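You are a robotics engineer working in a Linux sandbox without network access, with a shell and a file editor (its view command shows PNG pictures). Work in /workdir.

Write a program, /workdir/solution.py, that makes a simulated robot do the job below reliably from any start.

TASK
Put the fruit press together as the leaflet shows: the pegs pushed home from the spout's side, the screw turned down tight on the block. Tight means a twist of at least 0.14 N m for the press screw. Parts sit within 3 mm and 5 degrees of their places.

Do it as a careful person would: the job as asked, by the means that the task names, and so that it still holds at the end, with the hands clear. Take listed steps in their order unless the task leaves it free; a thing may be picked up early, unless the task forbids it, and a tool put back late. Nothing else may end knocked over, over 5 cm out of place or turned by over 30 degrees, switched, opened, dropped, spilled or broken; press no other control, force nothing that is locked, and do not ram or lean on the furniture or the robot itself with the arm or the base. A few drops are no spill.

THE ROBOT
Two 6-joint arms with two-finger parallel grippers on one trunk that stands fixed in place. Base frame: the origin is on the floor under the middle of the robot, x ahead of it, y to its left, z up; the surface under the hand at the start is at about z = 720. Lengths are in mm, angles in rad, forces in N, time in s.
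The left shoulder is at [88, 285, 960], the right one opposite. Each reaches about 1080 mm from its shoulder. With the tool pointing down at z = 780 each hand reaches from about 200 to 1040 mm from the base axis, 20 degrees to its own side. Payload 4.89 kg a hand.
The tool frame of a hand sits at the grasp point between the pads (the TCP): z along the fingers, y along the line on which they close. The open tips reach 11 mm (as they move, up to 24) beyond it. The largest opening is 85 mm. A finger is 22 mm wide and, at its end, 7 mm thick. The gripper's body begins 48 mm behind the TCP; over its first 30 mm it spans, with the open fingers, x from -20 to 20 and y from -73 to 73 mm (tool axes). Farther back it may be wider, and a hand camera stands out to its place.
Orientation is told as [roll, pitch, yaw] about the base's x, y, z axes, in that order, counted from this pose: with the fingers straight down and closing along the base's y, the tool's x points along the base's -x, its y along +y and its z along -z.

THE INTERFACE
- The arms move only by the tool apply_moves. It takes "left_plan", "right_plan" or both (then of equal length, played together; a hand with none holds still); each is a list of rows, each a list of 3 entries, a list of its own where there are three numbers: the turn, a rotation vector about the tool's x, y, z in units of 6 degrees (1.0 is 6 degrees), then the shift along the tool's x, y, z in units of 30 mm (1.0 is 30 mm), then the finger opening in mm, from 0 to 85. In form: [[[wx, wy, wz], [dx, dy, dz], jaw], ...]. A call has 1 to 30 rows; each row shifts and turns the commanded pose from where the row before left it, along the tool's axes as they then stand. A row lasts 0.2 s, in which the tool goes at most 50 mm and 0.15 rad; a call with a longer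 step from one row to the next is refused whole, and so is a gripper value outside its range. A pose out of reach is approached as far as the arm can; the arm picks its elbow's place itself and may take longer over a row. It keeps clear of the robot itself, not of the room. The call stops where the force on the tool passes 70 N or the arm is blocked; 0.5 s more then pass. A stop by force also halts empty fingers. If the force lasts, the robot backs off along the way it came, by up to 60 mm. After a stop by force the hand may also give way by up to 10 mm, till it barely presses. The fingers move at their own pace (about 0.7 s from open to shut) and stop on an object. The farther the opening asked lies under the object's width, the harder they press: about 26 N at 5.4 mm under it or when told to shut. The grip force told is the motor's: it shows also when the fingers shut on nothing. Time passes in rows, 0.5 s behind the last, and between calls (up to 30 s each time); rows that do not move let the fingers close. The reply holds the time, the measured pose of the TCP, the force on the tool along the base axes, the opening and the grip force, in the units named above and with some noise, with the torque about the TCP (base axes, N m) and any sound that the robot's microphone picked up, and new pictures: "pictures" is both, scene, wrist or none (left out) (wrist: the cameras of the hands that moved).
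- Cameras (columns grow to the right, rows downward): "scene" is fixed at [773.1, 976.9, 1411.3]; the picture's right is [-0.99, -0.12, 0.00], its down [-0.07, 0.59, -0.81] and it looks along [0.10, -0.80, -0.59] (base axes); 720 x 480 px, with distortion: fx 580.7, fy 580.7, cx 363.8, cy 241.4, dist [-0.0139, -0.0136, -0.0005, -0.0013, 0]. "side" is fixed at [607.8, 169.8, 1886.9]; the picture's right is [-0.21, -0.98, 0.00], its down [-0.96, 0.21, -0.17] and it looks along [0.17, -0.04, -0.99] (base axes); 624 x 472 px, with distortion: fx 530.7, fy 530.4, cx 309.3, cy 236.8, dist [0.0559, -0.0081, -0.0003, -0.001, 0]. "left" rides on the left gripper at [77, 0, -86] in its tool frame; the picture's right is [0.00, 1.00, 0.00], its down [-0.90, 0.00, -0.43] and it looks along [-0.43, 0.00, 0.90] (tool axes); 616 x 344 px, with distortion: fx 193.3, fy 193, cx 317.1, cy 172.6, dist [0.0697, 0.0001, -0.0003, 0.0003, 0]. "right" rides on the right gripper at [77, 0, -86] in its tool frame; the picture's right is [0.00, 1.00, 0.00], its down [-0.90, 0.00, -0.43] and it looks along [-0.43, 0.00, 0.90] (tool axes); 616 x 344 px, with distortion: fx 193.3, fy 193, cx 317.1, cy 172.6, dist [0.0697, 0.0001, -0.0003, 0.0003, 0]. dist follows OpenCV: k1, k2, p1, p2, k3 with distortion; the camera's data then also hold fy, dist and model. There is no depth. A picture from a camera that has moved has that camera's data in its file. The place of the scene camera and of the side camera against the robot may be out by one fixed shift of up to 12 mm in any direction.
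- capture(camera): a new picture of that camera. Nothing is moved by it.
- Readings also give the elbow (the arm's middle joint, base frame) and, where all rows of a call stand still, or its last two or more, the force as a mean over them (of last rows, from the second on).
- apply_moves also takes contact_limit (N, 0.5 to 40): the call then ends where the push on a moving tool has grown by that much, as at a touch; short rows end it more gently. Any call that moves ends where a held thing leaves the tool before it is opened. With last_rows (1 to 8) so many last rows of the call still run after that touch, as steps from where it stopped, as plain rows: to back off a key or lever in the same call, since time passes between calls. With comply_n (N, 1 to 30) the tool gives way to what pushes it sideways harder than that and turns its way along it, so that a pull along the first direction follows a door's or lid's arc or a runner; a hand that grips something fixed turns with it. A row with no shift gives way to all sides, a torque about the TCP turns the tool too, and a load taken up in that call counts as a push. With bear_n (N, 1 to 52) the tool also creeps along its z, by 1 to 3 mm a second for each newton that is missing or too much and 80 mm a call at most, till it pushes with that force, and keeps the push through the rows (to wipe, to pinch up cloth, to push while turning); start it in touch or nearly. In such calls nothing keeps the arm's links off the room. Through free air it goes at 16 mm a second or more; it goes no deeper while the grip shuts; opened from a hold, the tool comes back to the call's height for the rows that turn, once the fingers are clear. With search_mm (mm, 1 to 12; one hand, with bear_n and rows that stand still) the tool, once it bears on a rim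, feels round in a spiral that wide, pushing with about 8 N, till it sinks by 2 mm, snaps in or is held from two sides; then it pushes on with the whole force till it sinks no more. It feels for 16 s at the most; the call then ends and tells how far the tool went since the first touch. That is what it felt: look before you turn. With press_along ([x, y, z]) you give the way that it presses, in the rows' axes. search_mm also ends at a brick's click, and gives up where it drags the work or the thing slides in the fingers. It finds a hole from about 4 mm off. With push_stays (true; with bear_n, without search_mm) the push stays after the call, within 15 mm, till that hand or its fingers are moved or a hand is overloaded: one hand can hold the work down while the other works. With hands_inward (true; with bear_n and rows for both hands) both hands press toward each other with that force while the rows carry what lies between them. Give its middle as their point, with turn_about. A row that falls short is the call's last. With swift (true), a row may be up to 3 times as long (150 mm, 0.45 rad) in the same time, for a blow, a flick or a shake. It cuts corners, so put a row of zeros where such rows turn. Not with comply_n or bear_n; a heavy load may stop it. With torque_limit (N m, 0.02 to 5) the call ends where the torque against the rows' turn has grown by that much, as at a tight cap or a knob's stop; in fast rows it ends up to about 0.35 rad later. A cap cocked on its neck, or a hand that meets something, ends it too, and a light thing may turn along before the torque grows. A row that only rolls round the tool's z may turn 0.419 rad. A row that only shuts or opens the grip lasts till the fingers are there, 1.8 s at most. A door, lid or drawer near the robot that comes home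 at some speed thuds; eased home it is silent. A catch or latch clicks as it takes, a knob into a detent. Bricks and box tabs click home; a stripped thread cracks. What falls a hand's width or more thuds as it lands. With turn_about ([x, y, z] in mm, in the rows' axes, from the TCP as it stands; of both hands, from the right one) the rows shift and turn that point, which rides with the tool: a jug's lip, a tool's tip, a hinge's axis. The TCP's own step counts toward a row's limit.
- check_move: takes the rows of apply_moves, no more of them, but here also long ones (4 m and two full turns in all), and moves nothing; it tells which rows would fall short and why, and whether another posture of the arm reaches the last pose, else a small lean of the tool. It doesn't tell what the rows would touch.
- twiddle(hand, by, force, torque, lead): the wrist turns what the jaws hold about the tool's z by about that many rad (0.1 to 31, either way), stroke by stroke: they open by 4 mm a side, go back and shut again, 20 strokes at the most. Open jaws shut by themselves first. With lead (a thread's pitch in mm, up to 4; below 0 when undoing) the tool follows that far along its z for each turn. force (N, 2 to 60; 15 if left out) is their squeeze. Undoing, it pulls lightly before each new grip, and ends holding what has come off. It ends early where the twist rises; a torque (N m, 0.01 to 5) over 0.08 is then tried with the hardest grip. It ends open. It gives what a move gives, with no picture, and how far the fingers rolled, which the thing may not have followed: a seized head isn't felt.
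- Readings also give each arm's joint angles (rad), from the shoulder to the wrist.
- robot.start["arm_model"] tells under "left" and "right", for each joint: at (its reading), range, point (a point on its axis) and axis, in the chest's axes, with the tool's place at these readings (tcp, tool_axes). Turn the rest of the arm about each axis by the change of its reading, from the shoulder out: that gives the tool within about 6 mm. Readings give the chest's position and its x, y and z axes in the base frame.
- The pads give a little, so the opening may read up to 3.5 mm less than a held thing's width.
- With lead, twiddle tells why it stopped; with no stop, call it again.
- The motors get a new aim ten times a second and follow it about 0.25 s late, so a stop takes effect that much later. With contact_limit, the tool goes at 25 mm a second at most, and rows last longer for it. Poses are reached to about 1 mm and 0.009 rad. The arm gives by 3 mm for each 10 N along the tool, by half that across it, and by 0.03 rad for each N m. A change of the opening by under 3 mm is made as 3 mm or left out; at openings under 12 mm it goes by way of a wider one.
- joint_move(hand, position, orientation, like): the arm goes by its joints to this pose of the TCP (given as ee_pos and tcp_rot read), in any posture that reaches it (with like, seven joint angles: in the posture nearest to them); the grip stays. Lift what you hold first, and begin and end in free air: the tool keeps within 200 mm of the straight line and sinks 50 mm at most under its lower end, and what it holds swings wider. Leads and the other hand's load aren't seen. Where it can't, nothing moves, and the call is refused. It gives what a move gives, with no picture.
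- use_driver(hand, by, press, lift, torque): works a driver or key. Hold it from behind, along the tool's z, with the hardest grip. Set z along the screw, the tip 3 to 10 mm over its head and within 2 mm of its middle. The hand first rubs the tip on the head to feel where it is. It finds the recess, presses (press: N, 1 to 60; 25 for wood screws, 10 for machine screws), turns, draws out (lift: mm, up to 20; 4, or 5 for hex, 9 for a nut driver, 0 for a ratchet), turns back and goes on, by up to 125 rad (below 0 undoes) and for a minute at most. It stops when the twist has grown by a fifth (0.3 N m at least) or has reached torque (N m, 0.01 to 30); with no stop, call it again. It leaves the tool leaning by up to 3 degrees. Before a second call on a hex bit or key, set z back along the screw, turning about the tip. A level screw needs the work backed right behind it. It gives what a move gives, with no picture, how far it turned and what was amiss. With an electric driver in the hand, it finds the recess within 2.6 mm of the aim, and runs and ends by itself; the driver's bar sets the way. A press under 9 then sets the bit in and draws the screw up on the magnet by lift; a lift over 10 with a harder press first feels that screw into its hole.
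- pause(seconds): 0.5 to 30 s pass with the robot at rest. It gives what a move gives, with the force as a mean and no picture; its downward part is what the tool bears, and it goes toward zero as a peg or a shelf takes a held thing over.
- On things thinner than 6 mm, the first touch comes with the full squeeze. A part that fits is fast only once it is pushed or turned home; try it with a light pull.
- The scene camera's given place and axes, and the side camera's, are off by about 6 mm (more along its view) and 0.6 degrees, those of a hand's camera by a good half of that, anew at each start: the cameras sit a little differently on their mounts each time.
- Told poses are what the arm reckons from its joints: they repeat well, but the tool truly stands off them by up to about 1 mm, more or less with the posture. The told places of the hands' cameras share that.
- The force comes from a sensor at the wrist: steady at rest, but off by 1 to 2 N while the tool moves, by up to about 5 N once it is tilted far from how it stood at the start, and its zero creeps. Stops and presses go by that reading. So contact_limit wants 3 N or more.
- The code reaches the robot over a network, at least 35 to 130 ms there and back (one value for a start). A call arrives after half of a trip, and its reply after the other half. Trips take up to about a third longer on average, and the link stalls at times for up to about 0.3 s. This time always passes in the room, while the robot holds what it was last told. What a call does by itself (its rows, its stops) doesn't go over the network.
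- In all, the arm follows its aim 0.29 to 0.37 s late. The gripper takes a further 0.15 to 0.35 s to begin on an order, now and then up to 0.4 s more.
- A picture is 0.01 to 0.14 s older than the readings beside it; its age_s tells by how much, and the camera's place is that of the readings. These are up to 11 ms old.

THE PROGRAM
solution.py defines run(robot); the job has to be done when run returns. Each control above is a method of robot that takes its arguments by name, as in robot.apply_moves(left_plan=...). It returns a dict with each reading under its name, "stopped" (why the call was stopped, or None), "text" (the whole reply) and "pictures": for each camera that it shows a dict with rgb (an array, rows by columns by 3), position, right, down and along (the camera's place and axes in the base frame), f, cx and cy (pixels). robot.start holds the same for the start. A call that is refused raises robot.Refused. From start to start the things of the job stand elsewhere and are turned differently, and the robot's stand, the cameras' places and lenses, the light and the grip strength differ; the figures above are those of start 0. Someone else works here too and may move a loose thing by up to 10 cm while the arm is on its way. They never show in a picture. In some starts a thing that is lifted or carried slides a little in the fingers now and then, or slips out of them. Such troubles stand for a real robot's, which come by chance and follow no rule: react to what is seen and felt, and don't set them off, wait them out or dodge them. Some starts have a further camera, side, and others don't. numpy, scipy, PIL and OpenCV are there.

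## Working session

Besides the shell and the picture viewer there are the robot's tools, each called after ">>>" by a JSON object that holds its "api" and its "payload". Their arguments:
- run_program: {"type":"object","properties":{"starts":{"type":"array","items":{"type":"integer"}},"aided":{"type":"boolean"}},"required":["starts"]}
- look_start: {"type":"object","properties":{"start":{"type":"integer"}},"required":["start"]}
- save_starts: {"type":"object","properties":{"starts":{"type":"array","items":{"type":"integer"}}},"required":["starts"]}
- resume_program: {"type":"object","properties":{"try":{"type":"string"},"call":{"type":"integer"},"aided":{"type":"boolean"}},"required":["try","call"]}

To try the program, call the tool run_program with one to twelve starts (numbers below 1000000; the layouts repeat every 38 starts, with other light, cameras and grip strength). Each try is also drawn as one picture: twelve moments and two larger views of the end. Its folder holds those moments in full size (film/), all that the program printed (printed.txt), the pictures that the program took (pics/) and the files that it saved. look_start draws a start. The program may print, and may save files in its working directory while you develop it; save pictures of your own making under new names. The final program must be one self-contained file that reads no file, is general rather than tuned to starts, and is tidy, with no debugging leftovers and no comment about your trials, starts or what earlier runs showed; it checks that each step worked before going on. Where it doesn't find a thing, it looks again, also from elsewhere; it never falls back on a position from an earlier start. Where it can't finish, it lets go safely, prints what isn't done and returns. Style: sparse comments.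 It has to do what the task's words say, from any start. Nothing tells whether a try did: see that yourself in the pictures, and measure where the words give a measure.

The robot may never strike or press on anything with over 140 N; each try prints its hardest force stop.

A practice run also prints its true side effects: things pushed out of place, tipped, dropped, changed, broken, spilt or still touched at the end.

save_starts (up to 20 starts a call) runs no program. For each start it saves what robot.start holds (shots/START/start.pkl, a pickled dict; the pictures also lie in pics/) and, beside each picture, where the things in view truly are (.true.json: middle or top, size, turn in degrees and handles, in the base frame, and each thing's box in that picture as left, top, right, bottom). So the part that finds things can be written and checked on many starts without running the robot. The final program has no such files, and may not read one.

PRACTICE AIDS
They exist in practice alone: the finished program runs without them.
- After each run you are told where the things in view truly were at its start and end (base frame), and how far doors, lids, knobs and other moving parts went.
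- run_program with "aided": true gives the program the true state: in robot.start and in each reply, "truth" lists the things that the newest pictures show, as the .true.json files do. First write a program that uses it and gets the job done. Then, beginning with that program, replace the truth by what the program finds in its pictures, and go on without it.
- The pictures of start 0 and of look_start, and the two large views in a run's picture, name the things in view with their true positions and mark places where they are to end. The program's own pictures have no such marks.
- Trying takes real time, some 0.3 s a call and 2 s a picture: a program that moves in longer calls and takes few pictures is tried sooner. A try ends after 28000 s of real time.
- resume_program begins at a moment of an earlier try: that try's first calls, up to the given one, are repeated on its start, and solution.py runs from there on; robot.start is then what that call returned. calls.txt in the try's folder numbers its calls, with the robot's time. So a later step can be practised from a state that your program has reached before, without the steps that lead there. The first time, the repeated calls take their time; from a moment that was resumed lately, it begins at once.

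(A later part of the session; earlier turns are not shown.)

>>> {"api": "run_program", "payload": {"starts": [4,7,9,21,0,13], "aided": true}}

```text
start 4: the program ran to its end; ended at 1563 s after 1016 calls; force stops 0; side effects: none; picture: runs/012_start4/film.png
truly, at the start (base frame, mm): press base middle [843.0, 88.0, 764.0], turned 67.0 degrees; press post middle [785.0, 292.0, 738.0], turned -91.0 degrees; press post middle [784.0, 359.0, 738.0], turned -93.0 degrees; press peg middle [639.0, 174.0, 728.0], turned -96.0 degrees; press peg middle [636.0, 131.0, 728.0], turned -94.0 degrees; press peg middle [632.0, 67.0, 728.0], turned -101.0 degrees; press peg middle [656.0, -22.0, 728.0], turned -79.0 degrees; slatted basket middle [938.0, -150.0, 760.0], turned 36.0 degrees; pressing block middle [943.0, -287.0, 743.0], turned -136.0 degrees; press beam middle [875.0, 445.0, 739.0], turned -174.0 degrees; press screw middle [591.0, -146.0, 737.0], turned -113.0 degrees; screw block middle [740.0, -240.0, 740.0], turned -90.0 degrees
truly, at the end (base frame, mm): press base middle [807.0, 98.0, 764.0], turned 19.0 degrees; press post middle [720.0, 68.0, 853.0], turned 19.0 degrees; press post middle [894.0, 129.0, 853.0], turned 19.0 degrees; press peg middle [909.0, 97.0, 943.0], turned 27.0 degrees; press peg middle [726.0, 48.0, 944.0], turned 16.0 degrees; press peg middle [731.0, 41.0, 754.0], turned 23.0 degrees; press peg middle [765.0, -33.0, 729.0], turned 95.0 degrees; slatted basket middle [807.0, 98.0, 827.0], turned 165.0 degrees; pressing block middle [808.0, 98.0, 865.0], turned 12.0 degrees; press beam middle [807.0, 99.0, 929.0], turned -161.0 degrees; press screw middle [807.0, 99.0, 948.0], turned -56.0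 degrees
.......................................................................................................................................................................................................................................................................................................................................................................................................................................................................................................................................................................................................................................................................................................................................................................................................................................................................................................................................................................................................................................................................................................................................................................................................................................................................................................................................................................................................................................................................................................................................................................................................................................................................................................................................................................................................................................................................................................................................................................................................................................................................................................................................................................................................................................................................................................................................................................................................................................................................................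............................................................................................................

start 7: the program ran to its end; ended at 1668 s after 1124 calls; force stops 0; side effects: none; picture: runs/012_start7/film.png
truly, at the start (base frame, mm): press base middle [849.0, 36.0, 764.0], turned -80.0 degrees; press post middle [859.0, 232.0, 738.0], turned -92.0 degrees; press post middle [795.0, 282.0, 738.0], turned -88.0 degrees; press peg middle [671.0, 197.0, 728.0], turned -98.0 degrees; press peg middle [658.0, 135.0, 728.0], turned -93.0 degrees; press peg middle [656.0, 38.0, 728.0], turned -59.0 degrees; press peg middle [653.0, -72.0, 728.0], turned -66.0 degrees; slatted basket middle [957.0, -216.0, 760.0], turned 112.0 degrees; pressing block middle [716.0, -195.0, 743.0], turned 167.0 degrees; press beam middle [845.0, 377.0, 739.0], turned 3.0 degrees; press screw middle [843.0, -225.0, 737.0], turned 72.0 degrees; screw block middle [740.0, -290.0, 740.0], turned -90.0 degrees
truly, at the end (base frame, mm): press base middle [788.0, 23.0, 764.0], turned 76.0 degrees; press post middle [764.0, -66.0, 853.0], turned 77.0 degrees; press post middle [808.0, 113.0, 853.0], turned 77.0 degrees; press peg middle [822.0, 109.0, 754.0], turned 75.0 degrees; press peg middle [786.0, -72.0, 754.0], turned 75.0 degrees; press peg middle [787.0, -71.0, 944.0], turned 81.0 degrees; press peg middle [834.0, 104.0, 944.0], turned 72.0 degrees; slatted basket middle [785.0, 16.0, 827.0], turned -26.0 degrees; pressing block middle [786.0, 15.0, 865.0], turned 45.0 degrees; press beam middle [785.0, 23.0, 929.0], turned -104.0 degrees; press screw middle [785.0, 23.0, 948.0], turned 46.0 degrees
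................................................................................................................................................................................................................................................................................................................................................................................................................................................................................................................................................................................................................................................................................................................................................................................................................................................................................................................................................................................................................................................................................................................................................................................................................................................................................................................................................................................................................................................................................................................................................................................................................................................................................................................................................................................................................................................................................................................................................................................................................................................................................................................................................................................................................................................................................................................................................................................................................................................................................................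...................................................................................................

start 9: the program ran to its end; ended at 1512 s after 1156 calls; force stops 0; side effects: none; picture: runs/012_start9/film.png
truly, at the start (base frame, mm): press base middle [818.0, 128.0, 764.0], turned -99.0 degrees; press post middle [742.0, 343.0, 738.0], turned -85.0 degrees; press post middle [765.0, 430.0, 738.0], turned -104.0 degrees; press peg middle [631.0, 267.0, 728.0], turned -83.0 degrees; press peg middle [653.0, 224.0, 728.0], turned -83.0 degrees; press peg middle [654.0, 101.0, 728.0], turned -92.0 degrees; press peg middle [640.0, 34.0, 728.0], turned -103.0 degrees; slatted basket middle [1027.0, -7.0, 760.0], turned 73.0 degrees; pressing block middle [849.0, -175.0, 743.0], turned 16.0 degrees; press beam middle [804.0, 556.0, 739.0], turned -180.0 degrees; press screw middle [741.0, -320.0, 737.0], turned 121.0 degrees; screw block middle [740.0, -190.0, 740.0], turned -90.0 degrees
truly, at the end (base frame, mm): press base middle [827.0, 134.0, 764.0], turned -106.0 degrees; press post middle [854.0, 222.0, 853.0], turned -106.0 degrees; press post middle [803.0, 45.0, 853.0], turned -106.0 degrees; press peg middle [790.0, 49.0, 944.0], turned -106.0 degrees; press peg middle [840.0, 225.0, 944.0], turned -102.0 degrees; press peg middle [790.0, 48.0, 754.0], turned -105.0 degrees; press peg middle [840.0, 226.0, 754.0], turned -108.0 degrees; slatted basket middle [829.0, 133.0, 827.0], turned 70.0 degrees; pressing block middle [829.0, 134.0, 865.0], turned 24.0 degrees; press beam middle [829.0, 133.0, 929.0], turned 74.0 degrees; press screw middle [829.0, 133.0, 948.0], turned -168.0 degrees
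................................................................................................................................................................................................................................................................................................................................................................................................................................................................................................................................................................................................................................................................................................................................................................................................................................................................................................................................................................................................................................................................................................................................................................................................................................................................................................................................................................................................................................................................................................................................................................................................................................................................................................................................................................................................................................................................................................................................................................................................................................................................................................................................................................................................................................................................................................................................................................................................................................................................................................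...................................................................................................

start 21: the program ran to its end; ended at 2295 s after 1742 calls; force stops 2, the hardest at 80 N; side effects: none; picture: runs/012_start21/film.png
truly, at the start (base frame, mm): press base middle [937.0, -17.0, 764.0], turned 101.0 degrees; press post middle [826.0, 184.0, 738.0], turned -89.0 degrees; press post middle [863.0, 240.0, 738.0], turned -85.0 degrees; press peg middle [736.0, 94.0, 728.0], turned -62.0 degrees; press peg middle [758.0, 39.0, 728.0], turned -90.0 degrees; press peg middle [769.0, -19.0, 728.0], turned -121.0 degrees; press peg middle [748.0, -85.0, 728.0], turned -110.0 degrees; slatted basket middle [829.0, -225.0, 760.0], turned -163.0 degrees; pressing block middle [700.0, -218.0, 743.0], turned -46.0 degrees; press beam middle [817.0, 380.0, 739.0], turned 156.0 degrees; press screw middle [885.0, -364.0, 737.0], turned -101.0 degrees; screw block middle [835.0, -351.0, 740.0], turned -99.0 degrees
truly, at the end (base frame, mm): press base middle [758.0, -78.0, 764.0], turned -28.0 degrees; press post middle [677.0, -33.0, 853.0], turned -28.0 degrees; press post middle [839.0, -120.0, 853.0], turned -29.0 degrees; press peg middle [833.0, -132.0, 754.0], turned -26.0 degrees; press peg middle [667.0, -52.0, 754.0], turned -25.0 degrees; press peg middle [666.0, -54.0, 944.0], turned -27.0 degrees; press peg middle [833.0, -133.0, 944.0], turned -19.0 degrees; slatted basket middle [758.0, -78.0, 827.0], turned -49.0 degrees; pressing block middle [758.0, -79.0, 865.0], turned 93.0 degrees; press beam middle [758.0, -76.0, 929.0], turned 152.0 degrees; press screw middle [758.0, -76.0, 948.0], turned -73.0 degrees
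................................................................................................................................................................................................................................................................................................................................................................................................................................................................................................................................................................................................................................................................................................................................................................................................................................................................................................................................................................................................................................................................................................................................................................................................................................................................................................................................................................................................................................................................................................................................................................................................................................................................................................................................................................................................................................................................................................................................................................................................................................................................................................................................................................................................................................................................................................................................................................................................................................................................................................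...................................................................................................

start 0: the program ran to its end; ended at 1133 s after 751 calls; force stops 0; side effects: none; picture: runs/012_start0/film.png
truly, at the start (base frame, mm): press base middle [935.0, 116.0, 764.0], turned 82.0 degrees; press post middle [856.0, 340.0, 738.0], turned -92.0 degrees; press post middle [842.0, 402.0, 738.0], turned -95.0 degrees; press peg middle [752.0, 249.0, 728.0], turned -86.0 degrees; press peg middle [690.0, 175.0, 728.0], turned -121.0 degrees; press peg middle [734.0, 111.0, 728.0], turned -83.0 degrees; press peg middle [723.0, 29.0, 728.0], turned -102.0 degrees; slatted basket middle [766.0, -67.0, 760.0], turned -1.0 degrees; pressing block middle [691.0, -226.0, 743.0], turned -65.0 degrees; press beam middle [949.0, 480.0, 739.0], turned 4.0 degrees; press screw middle [932.0, -184.0, 737.0], turned -34.0 degrees; screw block middle [790.0, -190.0, 740.0], turned -90.0 degrees
truly, at the end (base frame, mm): press base middle [841.0, 140.0, 764.0], turned -75.0 degrees; press post middle [866.0, 52.0, 853.0], turned -75.0 degrees; press post middle [818.0, 230.0, 853.0], turned -75.0 degrees; press peg middle [834.0, 45.0, 943.0], turned -74.0 degrees; press peg middle [852.0, 49.0, 754.0], turned -77.0 degrees; press peg middle [799.0, 224.0, 944.0], turned -73.0 degrees; press peg middle [805.0, 226.0, 754.0], turned -76.0 degrees; slatted basket middle [842.0, 141.0, 827.0], turned -1.0 degrees; pressing block middle [842.0, 140.0, 865.0], turned -129.0 degrees; press beam middle [842.0, 141.0, 929.0], turned -75.0 degrees; press screw middle [842.0, 141.0, 948.0], turned -150.0 degrees
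................................................................................................................................................................................................................................................................................................................................................................................................................................................................................................................................................................................................................................................................................................................................................................................................................................................................................................................................................................................................................................................................................................................................................................................................................................................................................................................................................................................................................................................................................................................................................................................................................................................................................................................................................................................................................................................................................................................................................................................................................................................................................................................................................................................................................................................................................................................................................................................................................................................................................................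...................................................................................................

start 13: the program ran to its end; ended at 1920 s after 1328 calls; force stops 0; side effects: none; picture: runs/012_start13/film.png
truly, at the start (base frame, mm): press base middle [836.0, -107.0, 764.0], turned -54.0 degrees; press post middle [916.0, 51.0, 738.0], turned -137.0 degrees; press post middle [950.0, 135.0, 738.0], turned -139.0 degrees; press peg middle [762.0, 144.0, 728.0], turned -136.0 degrees; press peg middle [725.0, 63.0, 728.0], turned -136.0 degrees; press peg middle [739.0, 107.0, 728.0], turned -127.0 degrees; press peg middle [678.0, 33.0, 728.0], turned -140.0 degrees; slatted basket middle [628.0, -430.0, 760.0], turned -70.0 degrees; pressing block middle [727.0, -361.0, 743.0], turned 116.0 degrees; press beam middle [1072.0, 292.0, 739.0], turned 48.0 degrees; press screw middle [605.0, -157.0, 737.0], turned -32.0 degrees; screw block middle [530.0, -233.0, 740.0], turned -135.0 degrees
truly, at the end (base frame, mm): press base middle [777.0, -89.0, 764.0], turned 6.0 degrees; press post middle [868.0, -79.0, 853.0], turned 6.0 degrees; press post middle [685.0, -97.0, 853.0], turned 6.0 degrees; press peg middle [686.0, -114.0, 944.0], turned 4.0 degrees; press peg middle [693.0, -142.0, 751.0], turned 16.0 degrees; press peg middle [869.0, -93.0, 944.0], turned 2.0 degrees; press peg middle [870.0, -93.0, 754.0], turned 7.0 degrees; slatted basket middle [777.0, -87.0, 827.0], turned 50.0 degrees; pressing block middle [776.0, -88.0, 865.0], turned -121.0 degrees; press beam middle [777.0, -88.0, 929.0], turned 6.0 degrees; press screw middle [777.0, -88.0, 948.0], turned -85.0 degrees; screw block middle [530.0, -233.0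, 740.0], turned -135.0 degrees
................................................................................................................................................................................................................................................................................................................................................................................................................................................................................................................................................................................................................................................................................................................................................................................................................................................................................................................................................................................................................................................................................................................................................................................................................................................................................................................................................................................................................................................................................................................................................................................................................................................................................................................................................................................................................................................................................................................................................................................................................................................................................................................................................................................................................................................................................................................................................................................................................................................................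...................................................................................................................................
```

```bash
cd /workdir; for s in 4 7 9 21 0 13; do echo "== $s"; grep -n 'Setback\|Not done\|put together\|SOUND\|Trace\|Error' runs/012_start$s/printed.txt | cut -c1-160; done; ls -l --time-style=full-iso runs/012_start*/rec.pkl | cut -c23-
```

```text
== 4
95:Setback: the press is not where it was
458:Setback: the press is not where it was
463:Setback: there is no way to take the base
467:Setback: there is no way to take the base
471:Setback: there is no way to take the base
475:Setback: there is no way to take the base
479:Setback: there is no way to take the base
483:Setback: there is no way to take the base
484:Not done: tightening
== 7
75:SOUND 235.00 heard: thud
77:Setback: the post slipped out of the left hand
94:Setback: the fingers met something above the post
494:Setback: the press is not where it was
501:Setback: the press is not where it was
506:Setback: there is no way to take the base
510:Setback: there is no way to take the base
514:Setback: there is no way to take the base
518:Setback: there is no way to take the base
519:The press is put together.
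== 9
144:Setback: the lower peg does not go in
282:Setback: the upper peg does not go in
330:Setback: the fingers met something above the knob
387:The press is put together.
== 21
211:Setback: the beam slipped out of the left hand
336:Setback: the upper peg does not go in
661:Setback: the press is not where it was
668:Setback: the press is not where it was
670:Setback: the right arm was stopped on its way
677:Setback: the press is not where it was
684:Setback: the press is not where it was
686:Setback: the right arm was stopped on its way
687:The press is put together.
== 0
147:Setback: the block slipped out of the right hand
292:The press is put together.
== 13
253:Setback: the upper peg does not go in
520:Setback: the press is not where it was
525:Setback: there is no way to take the base
529:Setback: there is no way to take the base
533:Setback: there is no way to take the base
537:Setback: there is no way to take the base
541:Setback: there is no way to take the base
545:Setback: there is no way to take the base
546:The press is put together.
nt  78367023 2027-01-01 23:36:27.526212731 +0000 runs/012_start0/rec.pkl
nt 145460682 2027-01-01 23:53:08.994260607 +0000 runs/012_start13/rec.pkl
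nt 174888071 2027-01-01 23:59:25.542278609 +0000 runs/012_start21/rec.pkl
nt 117953936 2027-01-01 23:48:46.370248052 +0000 runs/012_start4/rec.pkl
nt 131379238 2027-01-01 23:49:11.686249262 +0000 runs/012_start7/rec.pkl
nt 118009888 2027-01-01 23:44:42.190236379 +0000 runs/012_start9/rec.pkl
```

```bash
cd /workdir && grep -v 'detect\|   turn\|stop:\|^\.\.\.' runs/012_start0/printed.txt | cut -c1-130 | sed -n 1,140p
```

```text
site [840.0 140.0 720.6] 105.00 peg peg
aside peg [733.4 111.2 729.0] [684.0 112.0 729.0]
take peg left 40.89 [-15.0 47.2 84.3 90.0 90.0 21.3]
  #14@90  confirm peg 0.59 0.00 1.00 17.88
  closed 16.70 [-0.1 0.1 -0.1] [-0.3 -0.4 -0.5]
  lifted 16.70 [-0.1 -0.1 -0.7] [0.0 0.0 0.0]
  #15@98 TRUE [0 0 0] tilt 90 90  in hand peg [-0.1 0.4 -0.1] [-0.0 -0.1 -0.2] 1.00 0
  #16@101 TRUE [0 1 1] tilt 90 90  in hand peg [-0.0 0.4 -0.1] [-0.0 -0.1 -0.2] 1.00 0
  down 6.01 [-0.4 -0.5 0.0]
  #17@111  confirm peg 0.48 0.00 1.00 18.23
aside peg [751.3 248.7 729.0] [684.0 280.0 729.0]
take peg left 40.38 [-3.3 44.1 90.7 90.0 90.0 7.2]
  #18@113  confirm peg 0.79 0.00 1.00 17.52
  closed 16.70 [-0.1 0.0 -0.4] [0.0 -0.2 -0.3]
  lifted 16.70 [-0.5 0.6 -0.9] [-0.1 -0.1 -0.0]
  #19@120 TRUE [1 0 1] tilt 90 90  in hand peg [-0.0 0.4 0.0] [-0.0 -0.0 -0.2] 1.00 0
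  #20@125 TRUE [0 0 1] tilt 90 90  in hand peg [0.0 0.3 -0.1] [-0.0 -0.1 -0.1] 1.00 0
  down 5.85 [-0.2 -0.1 0.3]
  #21@134  confirm peg 0.48 0.01 1.00 18.23
take base left 45.32 [-8.5 65.9 35.3 90.0 90.0 45.3]
  #22@137  confirm base 0.24 0.00 0.94 49.37
  closed 4.00 [0.4 -1.2 -0.5] [0.0 -0.1 0.3]
  lifted 4.40 [0.4 -0.3 -7.3] [0.3 0.2 0.0]
  #23@144 TRUE [0 1 2] tilt 1 1  in hand base [-1.4 1.0 1.9] [-1.1 -0.4 -0.5] 0.34 0.74
  #24@157 TRUE [2 0 0] tilt 0 0  in hand base [0.3 0.2 -0.2] [-0.0 0.1 0.0] 0.83 0.85
  down 5.38 [-1.1 1.1 -4.9]
  #25@170  confirm base 0.41 0.00 0.93 50.67
take post left 39.99 [7.5 62.4 49.7 104.6 93.3 -12.3]
  #26@176  confirm post 0.41 0.00 0.97 31.70
  closed 26.00 [0.1 0.6 0.5] [0.6 -0.4 0.3]
  lifted 26.00 [-0.1 0.2 -0.7] [-0.0 -0.1 0.0]
  #27@183 TRUE [1 1 0] tilt 90 90  in hand post [-0.1 0.4 0.2] [0.1 0.1 0.1] 0.82 0.92
  #28@194 TRUE [1 0 1] tilt 0 0  in hand post [0.0 0.2 0.0] [0.0 0.1 0.2] 0.73 0.86
  press [0.6 0.8 0.0] 0.00 0.82 7.75
  #29@195 TRUE [1 1 1] tilt 0 0  in hand post [0.1 0.2 0.0] [0.0 0.1 0.2] 0.79 0.86
  press [-0.1 0.7 0.0] 0.11 0.83 11.34
  push -1.50 0.37 [1.4 -0.5 4.2] [0.5 0.1 0.0]
  #30@222  press [0.3 -0.7 -0.0] 0.11 0.78 15.71
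  misfit post [-0.0 -0.0 0.1] 1.00 3.65
take post left 38.72 [3.5 65.4 43.5 104.9 91.4 -5.2]
  #31@229  confirm post 0.51 0.00 0.96 31.80
  closed 26.00 [0.4 0.4 2.4] [-0.2 -0.4 -0.1]
  lifted 26.00 [0.8 -0.2 -1.7] [0.0 0.1 0.0]
  #32@236 TRUE [0 0 0] tilt 90 90  in hand post [-0.3 0.4 0.2] [0.1 0.1 0.0] 0.77 0.91
  #33@250 TRUE [0 1 1] tilt 0 0  in hand post [-0.5 0.2 3.9] [0.1 2.6 0.1] 0.65 0.92
  #34@252 TRUE [ 1  0 -3] tilt 2 0  in hand post [-0.0 0.1 -0.0] [0.0 0.0 -0.0] 0.92 0
  press [0.6 0.6 -0.1] 0.37 0.70 9.89
  push 9.00 10.33 [-0.1 -0.6 5.3] [0.0 0.0 0.0]
  #35@273  press [-0.1 -1.0 -0.3] 0.36 0.85 19.23
  misfit post [-0.0 -0.0 0.1] 1.00 5.46
take peg left 34.84 [-22.2 46.9 96.2 68.3 93.8 9.5]
  #36@276  confirm peg 0.13 0.00 1.00 17.64
  closed 17.20 [-0.5 0.3 -1.3] [0.1 0.6 -0.3]
  lifted 17.20 [-0.4 -0.2 -1.7] [0.0 -0.1 0.0]
  #37@283 TRUE [0 1 0] tilt 90 90  in hand peg [-0.3 0.2 -0.2] [-0.0 -0.1 -0.0] 1.00 0
  #38@290 TRUE [0 0 0] tilt 90 90  in hand peg [-0.3 0.2 -0.2] [-0.0 -0.1 -0.0] 0.48 0.62
  press [-0.6 -1.8 0.2] 0.32 0.69 29.34
  #39@291 TRUE [0 0 0] tilt 90 90  in hand peg [-0.4 0.2 -0.3] [-0.0 -0.1 -0.0] 0.49 0.61
  press [0.2 0.2 0.1] 0.11 0.74 30.58
  push -1.50 -0.45 [-5.4 -0.2 1.0] [0.0 0.0 0.0]
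  #40@320  press [0.2 0.8 0.1] 0.16 0.71 37.67
  misfit peg [-1.1 -0.0 0.0] 0.83 10.88
aside peg [683.8 279.7 729.0] [684.0 352.0 729.0]
take peg left 41.30 [-2.8 39.1 101.0 90.0 90.0 66.6]
  #41@327  confirm peg 0.25 0.00 1.00 17.88
  closed 16.70 [0.4 0.6 0.2] [-0.1 -0.2 -0.3]
  lifted 16.70 [0.2 0.5 0.0] [-0.1 0.0 0.0]
  #42@334 TRUE [0 0 0] tilt 90 90  in hand peg [-0.3 0.3 -0.2] [-0.0 -0.0 -0.1] 1.00 0
  #43@336 TRUE [0 0 1] tilt 90 90  in hand peg [-0.3 0.3 -0.2] [-0.0 -0.1 -0.1] 1.00 0
  down 5.96 [-0.3 0.0 0.8]
  #44@344  confirm peg 0.30 0.01 1.00 18.23
aside peg [684.0 111.4 729.0] [684.0 16.0 729.0]
take peg left 41.29 [-14.9 42.4 94.2 90.0 90.0 -9.2]
  #45@350  confirm peg 0.25 0.00 1.00 17.88
  closed 17.20 [-0.6 0.1 -0.1] [-0.1 -0.1 -0.2]
  lifted 17.20 [0.1 0.3 0.0] [-0.0 -0.0 0.0]
  #46@358 TRUE [0 1 0] tilt 90 91  in hand peg [-0.3 0.4 -0.1] [-0.0 0.1 -0.2] 0.72 0.89
  #47@360 TRUE [0 0 0] tilt 91 89  in hand peg [-0.3 0.5 -0.3] [-0.0 -0.1 -0.2] 1.00 0
  down 6.23 [0.1 0.6 0.6]
  #48@371  confirm peg 0.21 0.00 1.00 18.23
aside peg [690.0 174.9 729.0] [684.0 112.0 729.0]
take peg left 39.92 [-8.9 40.6 98.0 90.0 90.0 -22.4]
  #49@374  confirm peg 0.70 0.00 1.00 17.88
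  closed 16.70 [0.3 0.2 -0.3] [-0.7 0.1 0.1]
  lifted 16.70 [0.1 0.4 0.0] [-0.1 -0.0 0.0]
  #50@381 TRUE [0 0 1] tilt 90 90  in hand peg [-0.3 0.4 -0.3] [-0.0 -0.1 -0.2] 1.00 0
  #51@388 TRUE [ 0 -1 -1] tilt 90 90  in hand peg [-0.6 0.4 -0.6] [-0.0 -0.2 -0.2] 0.96 0
  down 5.50 [-0.2 0.1 0.5]
  #52@398  confirm peg 0.32 0.00 1.00 18.23
take peg left 9.90 [-7.8 46.1 85.7 96.2 76.3 -114.6]
  #53@400  confirm peg 0.41 0.00 1.00 16.50
  closed 16.70 [0.1 0.2 -0.3] [0.3 0.5 0.5]
  lifted 16.70 [0.7 0.3 -0.6] [-0.1 0.1 -0.0]
  #54@407 TRUE [0 0 0] tilt 90 90  in hand peg [-0.3 0.3 -0.1] [-0.1 0.0 -0.1] 0.89 0
  #55@422 TRUE [-1  0  1] tilt 90 90  in hand peg [-0.3 0.3 -0.1] [-0.1 0.1 -0.1] 0.51 0.71
  press [0.1 -0.6 0.0] 0.05 0.65 26.03
  #56@424 TRUE [-1  1  0] tilt 90 90  in hand peg [-0.3 0.3 -0.2] [-0.1 -0.1 -0.1] 0.62 0.73
  press [-0.0 0.2 -0.0] 0.02 0.61 27.20
  push -1.50 -0.24 [-3.7 -0.4 1.2] [0.1 -0.3 0.2]
  #57@452  press [0.1 0.0 -0.1] 0.09 0.65 33.83
  misfit peg [-1.0 0.0 0.0] 0.88 9.66
take basket left 47.92 [-23.8 66.0 36.9 90.0 90.0 133.6]
  #58@459  confirm basket 1.05 0.21 0.92 12.93
  closed 8.40 [0.7 -0.3 -0.2] [0.1 -0.2 0.1]
  lifted 8.40 [0.1 0.7 -3.7] [-0.1 -0.1 0.0]
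  #59@466 TRUE [0 0 1] tilt 1 0  in hand basket [0.5 0.3 -0.4] [-0.1 0.2 -0.0] 0.76 0.76
  #60@476 TRUE [ 0 -1  9] tilt 1 1  in hand basket [0.4 0.0 7.0] [0.1 0.1 0.0] 0.32 0.62
  press [-0.1 1.2 -0.1] 0.05 0.93 26.94
  #61@478 TRUE [0 0 1] tilt 1 0  in hand basket [-0.0 0.1 0.1] [0.0 0.0 0.0] 0.65 0.70
  press [-0.1 0.1 -0.1] 0.06 0.96 26.94
  push -1.50 0.48 [0.0 -0.2 5.3] [0.0 0.0 0.0]
  #62@499  press [-0.2 -0.0 -0.1] 0.13 0.96 28.16
  misfit basket [-0.1 -0.1 0.0] 0.79 12.20
take block right 31.68 [-6.3 39.7 100.9 93.6 60.2 97.2]
  #63@510  confirm block 1.77 0.02 0.98 14.29
  closed 34.10 [0.1 0.6 1.4] [0.1 -1.0 -0.1]
Setback: the block slipped out of the right hand
  #64@524  #65@528  #66@531  #67@535  #68@539  #69@544  #70@549  #71@556  #72@560  #73@563  #74@567  #75@571  #76@574  #77@579  co
  confirm beam 0.19 0.00 0.98 37.75
  confirm stand 0.33 0.00 0.97 21.91
  confirm screw 0.38 0.01 0.78 31.78
  confirm peg 0.44 0.01 0.98 23.73
  confirm peg 0.63 0.00 0.99 27.04
site [840.5 140.2 720.3] 105.42
take block right 31.57 [-6.0 39.8 99.6 96.0 60.6 102.1]
  #78@588  confirm block 1.86 0.02 0.98 14.87
  closed 34.10 [0.1 0.4 1.2] [-0.0 -0.7 0.6]
  lifted 34.10 [0.0 0.6 0.4] [-0.1 0.0 0.0]
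  #79@596 TRUE [ 2  0 -1] tilt 0 0  in hand block [-0.2 -0.0 0.1] [0.0 0.1 -0.0] 0.83 0.96
  #80@608 TRUE [ 2 -1  0] tilt 0 0  in hand block [0.1 0.1 -0.1] [-0.0 0.0 0.0] 1.00 0
  press [0.6 -0.9 0.1] 0.12 0.80 34.53
  #81@609 TRUE [ 2 -1  0] tilt 0 0  in hand block [0.1 0.1 -0.0] [-0.0 0.0 0.0] 1.00 0
  press [-0.1 -0.3 -0.1] 0.01 0.84 33.70
  push 0.00 1.48 [0.7 -0.4 2.9] [0.0 0.0 0.0]
  #82@631  press [0.1 0.1 -0.0] 0.14 0.82 36.99
  misfit block [0.0 -0.0 1.0] 0.68 3.86
take beam left 47.03 [12.5 71.6 34.1 90.0 90.0 -8.9]
  #83@642  confirm beam 0.82 0.00 0.91 36.71
  closed 48.00 [0.4 -0.2 0.6] [0.0 0.2 -0.1]
  lifted 48.00 [0.0 -0.1 -3.1] [0.0 -0.0 0.0]
```

```bash
cd /workdir && cat > dev/slides.py <<'E'
import sys,re
for run in sys.argv[1:]:
    print('==',run); last=None; n=0; first=True
    for l in open(f'/workdir/runs/{run}/printed.txt'):
        if l.startswith('take'): n+=1; take=l.split()[1]; k=0
        if 'slipped' in l: print(f' take {n} {take}: after {k} looks',l.strip())
        m=re.search(r'TRUE \[(.*?)\] tilt (\d+) (\d+)\s+in hand (\w+) \[(.*?)\] \[(.*?)\] (\S+) (\S+)',l)
        if m:
            k+=1; d=[int(x) for x in m[1].split()]; e=[float(x) for x in m[5].split()]
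            t=abs(min(int(m[2]),180-int(m[2]))-min(int(m[3]),180-int(m[3])))
            if max(map(abs,d))>=3 or t>=3 or max(map(abs,e))>=2: print(f' take {n} look {k}',l.strip()[:125].replace('in hand ',''))
E
python3 dev/slides.py 012_start{4,7,9,21,0,13} | awk 'BEGIN{c=0}{key=$2; if($1=="take"&&key==p){c++}else{c=0}; p=key; if(c<4)print}'
```

```text
== 012_start4
 take 5 look 2 #37@294 TRUE [1 0 0] tilt 90 90  peg [0.1 0.0 -6.5] [0.0 -6.6 0.1] 0.49 0.72
 take 5 look 3 #38@295 TRUE [0 0 7] tilt 83 90  peg [-3.6 0.2 8.3] [-0.1 1.5 -0.1] 0.47 0.78
 take 5 look 4 #39@297 TRUE [ 4  0 -2] tilt 84 90  peg [2.7 0.1 1.3] [-0.0 6.8 -0.0] 0.48 0.73
 take 5 look 5 #40@298 TRUE [ 1  0 -2] tilt 91 90  peg [-0.2 -0.0 -4.1] [0.0 -4.3 0.1] 0.40 0.62
== 012_start7
 take 4 post: after 1 looks Setback: the post slipped out of the left hand
 take 11 look 2 #94@615 TRUE [1 0 0] tilt 0 0  block [3.6 0.1 -0.6] [-0.1 3.3 0.0] 0.62 1.00
 take 11 look 3 #95@616 TRUE [-2  0  0] tilt 3 0  block [0.0 0.0 -0.1] [-0.0 0.0 0.0] 0.88 0
 take 12 look 2 #99@665 TRUE [0 0 3] tilt 0 0  beam [-0.1 0.1 2.3] [0.1 0.0 -0.0] 0.48 0.72
 take 14 look 2 #111@782 TRUE [ 0 -1  0] tilt 90 90  peg [2.1 -0.1 4.8] [-0.0 9.9 0.0] 0.42 0.65
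 take 14 look 3 #112@784 TRUE [-2  0 -4] tilt 100 90  peg [-0.0 0.0 -0.0] [-0.0 -0.0 -0.0] 0.63 0.64
 take 14 look 4 #113@803 TRUE [-2  1 -4] tilt 100 90  peg [-0.1 0.0 -0.1] [0.0 -0.1 0.0] 0.40 0.59
 take 14 look 5 #114@805 TRUE [-2  0 -5] tilt 100 90  peg [-0.1 0.0 -0.1] [-0.0 -0.0 0.0] 0.63 0.61
== 012_start9
 take 3 look 2 #41@282 TRUE [0 1 1] tilt 90 90  peg [-0.0 -0.0 -5.7] [-0.0 -5.1 -0.1] 0.46 0.66
 take 3 look 3 #42@283 TRUE [0 1 7] tilt 85 90  peg [-0.3 -0.0 4.5] [0.0 4.1 -0.0] 0.37 0.61
 take 3 look 4 #43@285 TRUE [0 1 2] tilt 89 90  peg [3.3 -0.0 5.9] [0.0 11.7 0.0] 0.36 0.63
 take 3 look 5 #44@286 TRUE [-3  1 -3] tilt 101 90  peg [-0.1 -0.0 -0.0] [0.0 -0.0 -0.0] 0.42 0.54
 take 5 look 1 #86@616 TRUE [0 0 1] tilt 90 90  peg [-0.6 0.1 2.4] [-0.1 2.4 -0.2] 0.60 0.92
 take 6 look 1 #93@681 TRUE [ 3  0 -2] tilt 1 0  basket [2.3 -0.4 -2.4] [0.4 -0.3 -0.4] 0.20 0.81
 take 9 look 2 #109@843 TRUE [-1  1  2] tilt 89 90  peg [0.5 0.0 6.3] [-0.0 8.6 -0.1] 0.38 0.66
 take 9 look 3 #110@845 TRUE [-1  0 -5] tilt 98 90  peg [-0.1 0.1 -0.1] [-0.0 -0.0 -0.0] 0.70 0.71
 take 9 look 4 #111@865 TRUE [-1  1 -5] tilt 98 90  peg [-0.1 0.0 -0.1] [-0.0 -0.1 -0.0] 0.59 0.72
 take 9 look 5 #112@866 TRUE [-1  0 -5] tilt 98 90  peg [-0.0 0.1 0.0] [-0.0 0.0 -0.0] 0.66 0.67
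 take 12 look 2 #159@1256 TRUE [0 0 0] tilt 1 0  screw [7.8 -0.2 -1.2] [-0.0 -8.2 -0.1] 0.43 0.64
 take 12 look 3 #160@1258 TRUE [-7  0  1] tilt 9 0  screw [-0.1 -0.0 -0.2] [-0.0 0.1 -0.0] 0.42 0.51
 take 12 look 4 #161@1259 TRUE [-7  0  1] tilt 9 0  screw [-0.0 -0.0 -0.2] [-0.0 0.1 -0.0] 0.43 0.39
 take 12 look 5 #162@1260 TRUE [-6  0  2] tilt 9 0  screw [-0.1 -0.1 -0.2] [-0.0 0.0 -0.0] 0.44 0.48
== 012_start21
 take 8 look 2 #49@353 TRUE [1 0 1] tilt 87 90  peg [-0.4 -0.2 3.8] [0.1 2.4 0.1] 0.56 0.92
 take 9 look 2 #54@411 TRUE [0 0 3] tilt 86 90  peg [0.2 0.0 0.2] [-0.0 0.1 -0.0] 0.62 0.70
 take 9 look 3 #55@412 TRUE [1 1 3] tilt 86 90  peg [1.5 0.1 -6.1] [-0.0 -4.0 -0.1] 0.40 0.64
 take 9 look 4 #56@413 TRUE [0 0 9] tilt 82 90  peg [-1.0 -0.0 6.1] [0.0 4.4 0.0] 0.36 0.76
 take 9 look 5 #57@415 TRUE [1 1 3] tilt 86 90  peg [0.9 0.1 -6.3] [-0.0 -4.6 -0.1] 0.43 0.64
 take 10 look 1 #71@508 TRUE [-2  0  4] tilt 1 0  basket [-0.7 0.1 4.8] [0.1 0.1 -0.0] 0.66 0.89
 take 11 look 2 #79@573 TRUE [1 1 1] tilt 0 0  block [2.8 -0.0 0.8] [0.0 6.5 0.0] 0.29 1.00
 take 11 look 3 #80@574 TRUE [-2  1  1] tilt 6 0  block [-0.1 0.0 -0.0] [-0.0 -0.0 0.0] 1.00 0
 take 11 look 4 #81@587 TRUE [-1  1  1] tilt 6 0  block [0.0 0.0 0.0] [-0.0 0.0 0.0] 0.67 0.62
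 take 11 look 5 #82@589 TRUE [-2  1  1] tilt 6 0  block [0.0 0.0 -0.0] [-0.0 0.0 0.0] 1.00 0
 take 12 beam: after 0 looks Setback: the beam slipped out of the left hand
 take 13 look 2 #107@749 TRUE [1 0 2] tilt 0 0  beam [0.7 -0.3 2.7] [-0.1 -0.2 -0.1] 0.25 0.69
 take 14 look 2 #112@804 TRUE [-1  1 -1] tilt 90 90  peg [-0.4 -0.1 8.2] [0.0 7.7 -0.0] 0.35 0.69
 take 14 look 3 #113@805 TRUE [ 0  1 -8] tilt 98 90  peg [-0.1 -0.1 -0.1] [0.0 -0.1 -0.0] 0.73 0.69
 take 14 look 4 #114@825 TRUE [ 0  1 -9] tilt 97 91  peg [0.0 -0.0 0.0] [0.0 0.0 0.0] 0.73 0.57
 take 14 look 5 #115@826 TRUE [ 0  0 -9] tilt 97 91  peg [-0.0 -0.0 0.0] [0.0 -0.0 -0.0] 0.57 0.61
 take 15 look 2 #133@1029 TRUE [ 1  0 -1] tilt 90 90  peg [-2.2 -0.0 10.9] [-0.0 7.6 -0.0] 0.43 0.70
 take 15 look 3 #134@1031 TRUE [  3   1 -12] tilt 98 90  peg [-0.1 0.0 -0.1] [-0.0 -0.1 -0.0] 0.56 0.60
 take 15 look 4 #135@1051 TRUE [  3   1 -12] tilt 98 90  peg [-0.0 0.0 -0.0] [-0.0 -0.0 -0.0] 0.49 0.57
 take 15 look 5 #136@1052 TRUE [  3   1 -12] tilt 98 90  peg [-0.1 0.0 -0.1] [-0.0 -0.1 -0.0] 0.61 0.61
 take 16 look 1 #170@1331 TRUE [ 0  0 -2] tilt 90 90  peg [2.1 0.1 -1.8] [-0.1 3.6 -0.1] 0.74 0.97
 take 16 look 2 #171@1335 TRUE [-2  1  0] tilt 94 90  peg [0.1 0.0 0.1] [-0.0 -0.0 -0.0] 0.52 0.65
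 take 16 look 3 #172@1336 TRUE [-2  0  0] tilt 94 90  peg [4.8 -0.0 3.0] [0.0 10.7 0.0] 0.54 0.74
 take 16 look 4 #173@1338 TRUE [-6 -1 -2] tilt 105 90  peg [-0.0 -0.0 -0.0] [0.0 -0.0 0.0] 0.53 0.55
== 012_start0
 take 5 look 2 #33@250 TRUE [0 1 1] tilt 0 0  post [-0.5 0.2 3.9] [0.1 2.6 0.1] 0.65 0.92
 take 5 look 3 #34@252 TRUE [ 1  0 -3] tilt 2 0  post [-0.0 0.1 -0.0] [0.0 0.0 -0.0] 0.92 0
 take 11 look 2 #60@476 TRUE [ 0 -1  9] tilt 1 1  basket [0.4 0.0 7.0] [0.1 0.1 0.0] 0.32 0.62
 take 12 block: after 0 looks Setback: the block slipped out of the right hand
 take 15 look 2 #92@713 TRUE [-1  0  0] tilt 90 90  peg [-5.1 0.3 9.8] [-0.1 1.8 -0.1] 0.42 0.67
 take 15 look 3 #93@714 TRUE [  4   0 -10] tilt 92 90  peg [-0.1 0.1 -0.1] [-0.0 -0.0 -0.0] 0.62 0.73
 take 15 look 4 #94@736 TRUE [ 5  0 -9] tilt 92 90  peg [-0.1 0.1 -0.0] [-0.0 -0.0 -0.0] 0.61 0.75
 take 15 look 5 #95@737 TRUE [  5   0 -10] tilt 92 90  peg [-0.1 0.1 -0.1] [-0.0 -0.0 -0.0] 0.65 0.75
 take 16 look 2 #103@841 TRUE [1 0 0] tilt 90 90  peg [2.4 0.2 5.9] [-0.1 10.2 -0.1] 0.47 0.71
 take 16 look 3 #104@843 TRUE [-2  1 -5] tilt 100 90  peg [-0.1 0.1 -0.1] [0.0 -0.1 0.0] 0.79 0.83
 take 16 look 4 #105@862 TRUE [-2  0 -5] tilt 100 90  peg [-2.3 0.3 -3.8] [-0.2 -7.7 -0.2] 0.66 0.88
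== 012_start13
 take 7 look 2 #41@314 TRUE [1 0 3] tilt 1 0  post [0.6 0.0 0.3] [-0.0 -0.1 0.0] 0.90 0
 take 8 look 2 #48@364 TRUE [0 0 1] tilt 90 90  peg [-7.9 0.1 4.2] [-0.0 -11.4 -0.0] 0.54 0.75
 take 8 look 3 #49@366 TRUE [ 8  0 -3] tilt 79 90  peg [0.1 -0.0 0.2] [0.0 0.1 0.0] 0.60 0.68
 take 8 look 4 #50@381 TRUE [ 8  0 -4] tilt 79 90  peg [2.1 -0.0 0.1] [0.0 5.1 0.0] 0.60 0.86
 take 8 look 5 #51@382 TRUE [ 5  0 -3] tilt 84 90  peg [-0.1 -0.0 -0.1] [0.0 -0.0 0.0] 0.52 0.70
 take 10 look 2 #62@512 TRUE [0 0 9] tilt 0 0  basket [-0.6 -0.1 9.1] [0.1 -0.4 0.0] 0.51 0.82
 take 11 look 2 #67@565 TRUE [2 0 0] tilt 0 0  block [2.2 -0.1 -0.4] [0.2 -3.9 -0.0] 0.48 0.68
 take 11 look 3 #68@566 TRUE [-1  0  2] tilt 4 0  block [-0.4 -0.0 -0.1] [0.0 -0.1 -0.0] 0.65 0.72
 take 14 look 2 #83@699 TRUE [ 1 -1  1] tilt 88 90  peg [-0.3 0.2 3.5] [-0.1 3.0 -0.1] 0.33 0.62
 take 15 look 3 #89@754 TRUE [0 0 0] tilt 90 90  peg [6.2 0.0 3.2] [-0.0 14.0 -0.1] 0.53 0.74
 take 15 look 4 #90@756 TRUE [-6  0 -3] tilt 104 90  peg [-6.2 -0.0 4.3] [0.0 -6.5 0.0] 0.54 0.75
 take 15 look 5 #91@758 TRUE [ 0  0 -7] tilt 97 90  peg [-0.0 0.0 0.0] [-0.0 0.0 -0.0] 0.74 0.74
 take 15 look 6 #92@778 TRUE [ 0  0 -7] tilt 97 90  peg [-0.0 0.0 -0.0] [-0.0 -0.1 -0.0] 0.72 0.84
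```

```bash
cd /workdir && wc -l src/* dev/*.py && cat dev/build.sh && cat dev/hooks.py dev/run1.py && ls runs | tail -20
```

```text
   197 src/a_geom.py
   136 src/b_shapes.py
   103 src/c_arm.py
   336 src/d_vision.py
   185 src/e_motion.py
    87 src/f_look.py
   130 src/g_plan.py
   130 src/h_hands.py
   314 src/i_job.py
   119 dev/ba.py
    22 dev/cols.py
    11 dev/common.py
     5 dev/crop.py
    19 dev/dbg.py
    64 dev/dimfit.py
    18 dev/e1.py
    32 dev/e2.py
    35 dev/e3.py
    48 dev/e4.py
    42 dev/hooks.py
    14 dev/inhand.py
    19 dev/lay.py
    48 dev/lib0.py
    11 dev/mont.py
    51 dev/off.py
    42 dev/param.py
    29 dev/rec.py
     4 dev/run1.py
    10 dev/showlog.py
    11 dev/slides.py
  1618 dev/sol.py
     4 dev/summ.py
   115 dev/t1.py
    36 dev/t_plan.py
    17 dev/t_site.py
    13 dev/t_survey.py
     9 dev/td.py
    14 dev/tp.py
    62 dev/vis0.py
    15 dev/world0.py
    24 dev/zoom.py
  4199 total
#!/bin/bash
# usage: build.sh [extra dev files...]
cd /workdir; cat src/[a-z]_*.py > dev/sol.py; cat dev/sol.py "$@" > solution.py; python3 -m py_compile solution.py


import pickle, time
CLOCK=[0]
def log(*a):
    def f(x):
        if isinstance(x,(np.ndarray,tuple,list)) and len(x) and not isinstance(x[0],str): return '['+' '.join(f'{v:.1f}' for v in np.ravel(x))+']'
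        if isinstance(x,(float,np.floating)): return f'{x:.2f}'
        return str(x)
    print(*map(f,a), flush=True)
REC=[]; CALLS=[]
NAMES={'base':'press base','beam':'press beam','post':'press post','peg':'press peg','basket':'slatted basket','block':'pressing block','stand':'screw block','screw':'press screw'}
def record(rig):
    robot=rig.robot
    class R:
        def __getattr__(s,k):
            f=getattr(robot,k)
            if k not in ('apply_moves','pause'): return f
            def g(**kw):
                r=f(**kw); CALLS.append({k:v for k,v in r.items() if k not in('pictures','text','truth')}); CLOCK[0]=r['t']
                snd=[l for l in r['text'].split('\n') if 'sound' in l or 'thud' in l or 'crack' in l]
                if snd: log('SOUND',r['t'],*snd)
                return r
            return g
        def capture(s,camera):
            r=robot.capture(camera=camera); w=rig.world
            REC.append(dict(cam=camera,pic=r['pictures'][camera],arms={a.name:(a.pose,a.width,a.correction) for a in rig.arms},z=w.z,t=CLOCK[0],
                parts=[(p.pose,p.holder and p.holder.name,p.grip,p.step and STEPS.index(p.step)+1,p.fast_grip) for p in w.parts],truth=r.get('truth')))
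            print(f'  #{len(REC)-1}@{CLOCK[0]:.0f}',end='')
            arm=rig.left if camera=='left' else rig.right; T=r.get('truth'); p=arm.held
            if T and p:
                c=[t for t in (T['things'] if isinstance(T,dict) else T) if t['name']==NAMES[p.kind]]
                P=arm.pose@p.fast_grip
                if c:
                    t=min(c,key=lambda t:norm(np.array(t['centre'])-p.middle(P))); ax=P[2,0 if p.kind=='peg' else 2]
                    print(' TRUE',np.round((t['centre']-p.middle(P))@arm.pose[:3,:3]).astype(int),'tilt',t.get('tilt'),round(np.degrees(np.arccos(np.clip(ax,-1,1)))),end='')
            return r
    rig.robot=R()
def dump(robot,rig):
    pickle.dump((robot.start,REC,rig.world.table,rig.world.ground),open('rec.pkl','wb'))
    pickle.dump(CALLS,open('calls.pkl','wb'))
    print('.'*2700)
def run(robot):
    rig=Job(robot); record(rig)
    try: rig.work()
    finally: dump(robot,rig)
007_start30
007_start31
007_start37
007_start4
008_start4
008_start5
009_start4
009_start5
010_start5
010_start6
010_start7
011_start5
011_start6
011_start7
012_start0
012_start13
012_start21
012_start4
012_start7
012_start9
```

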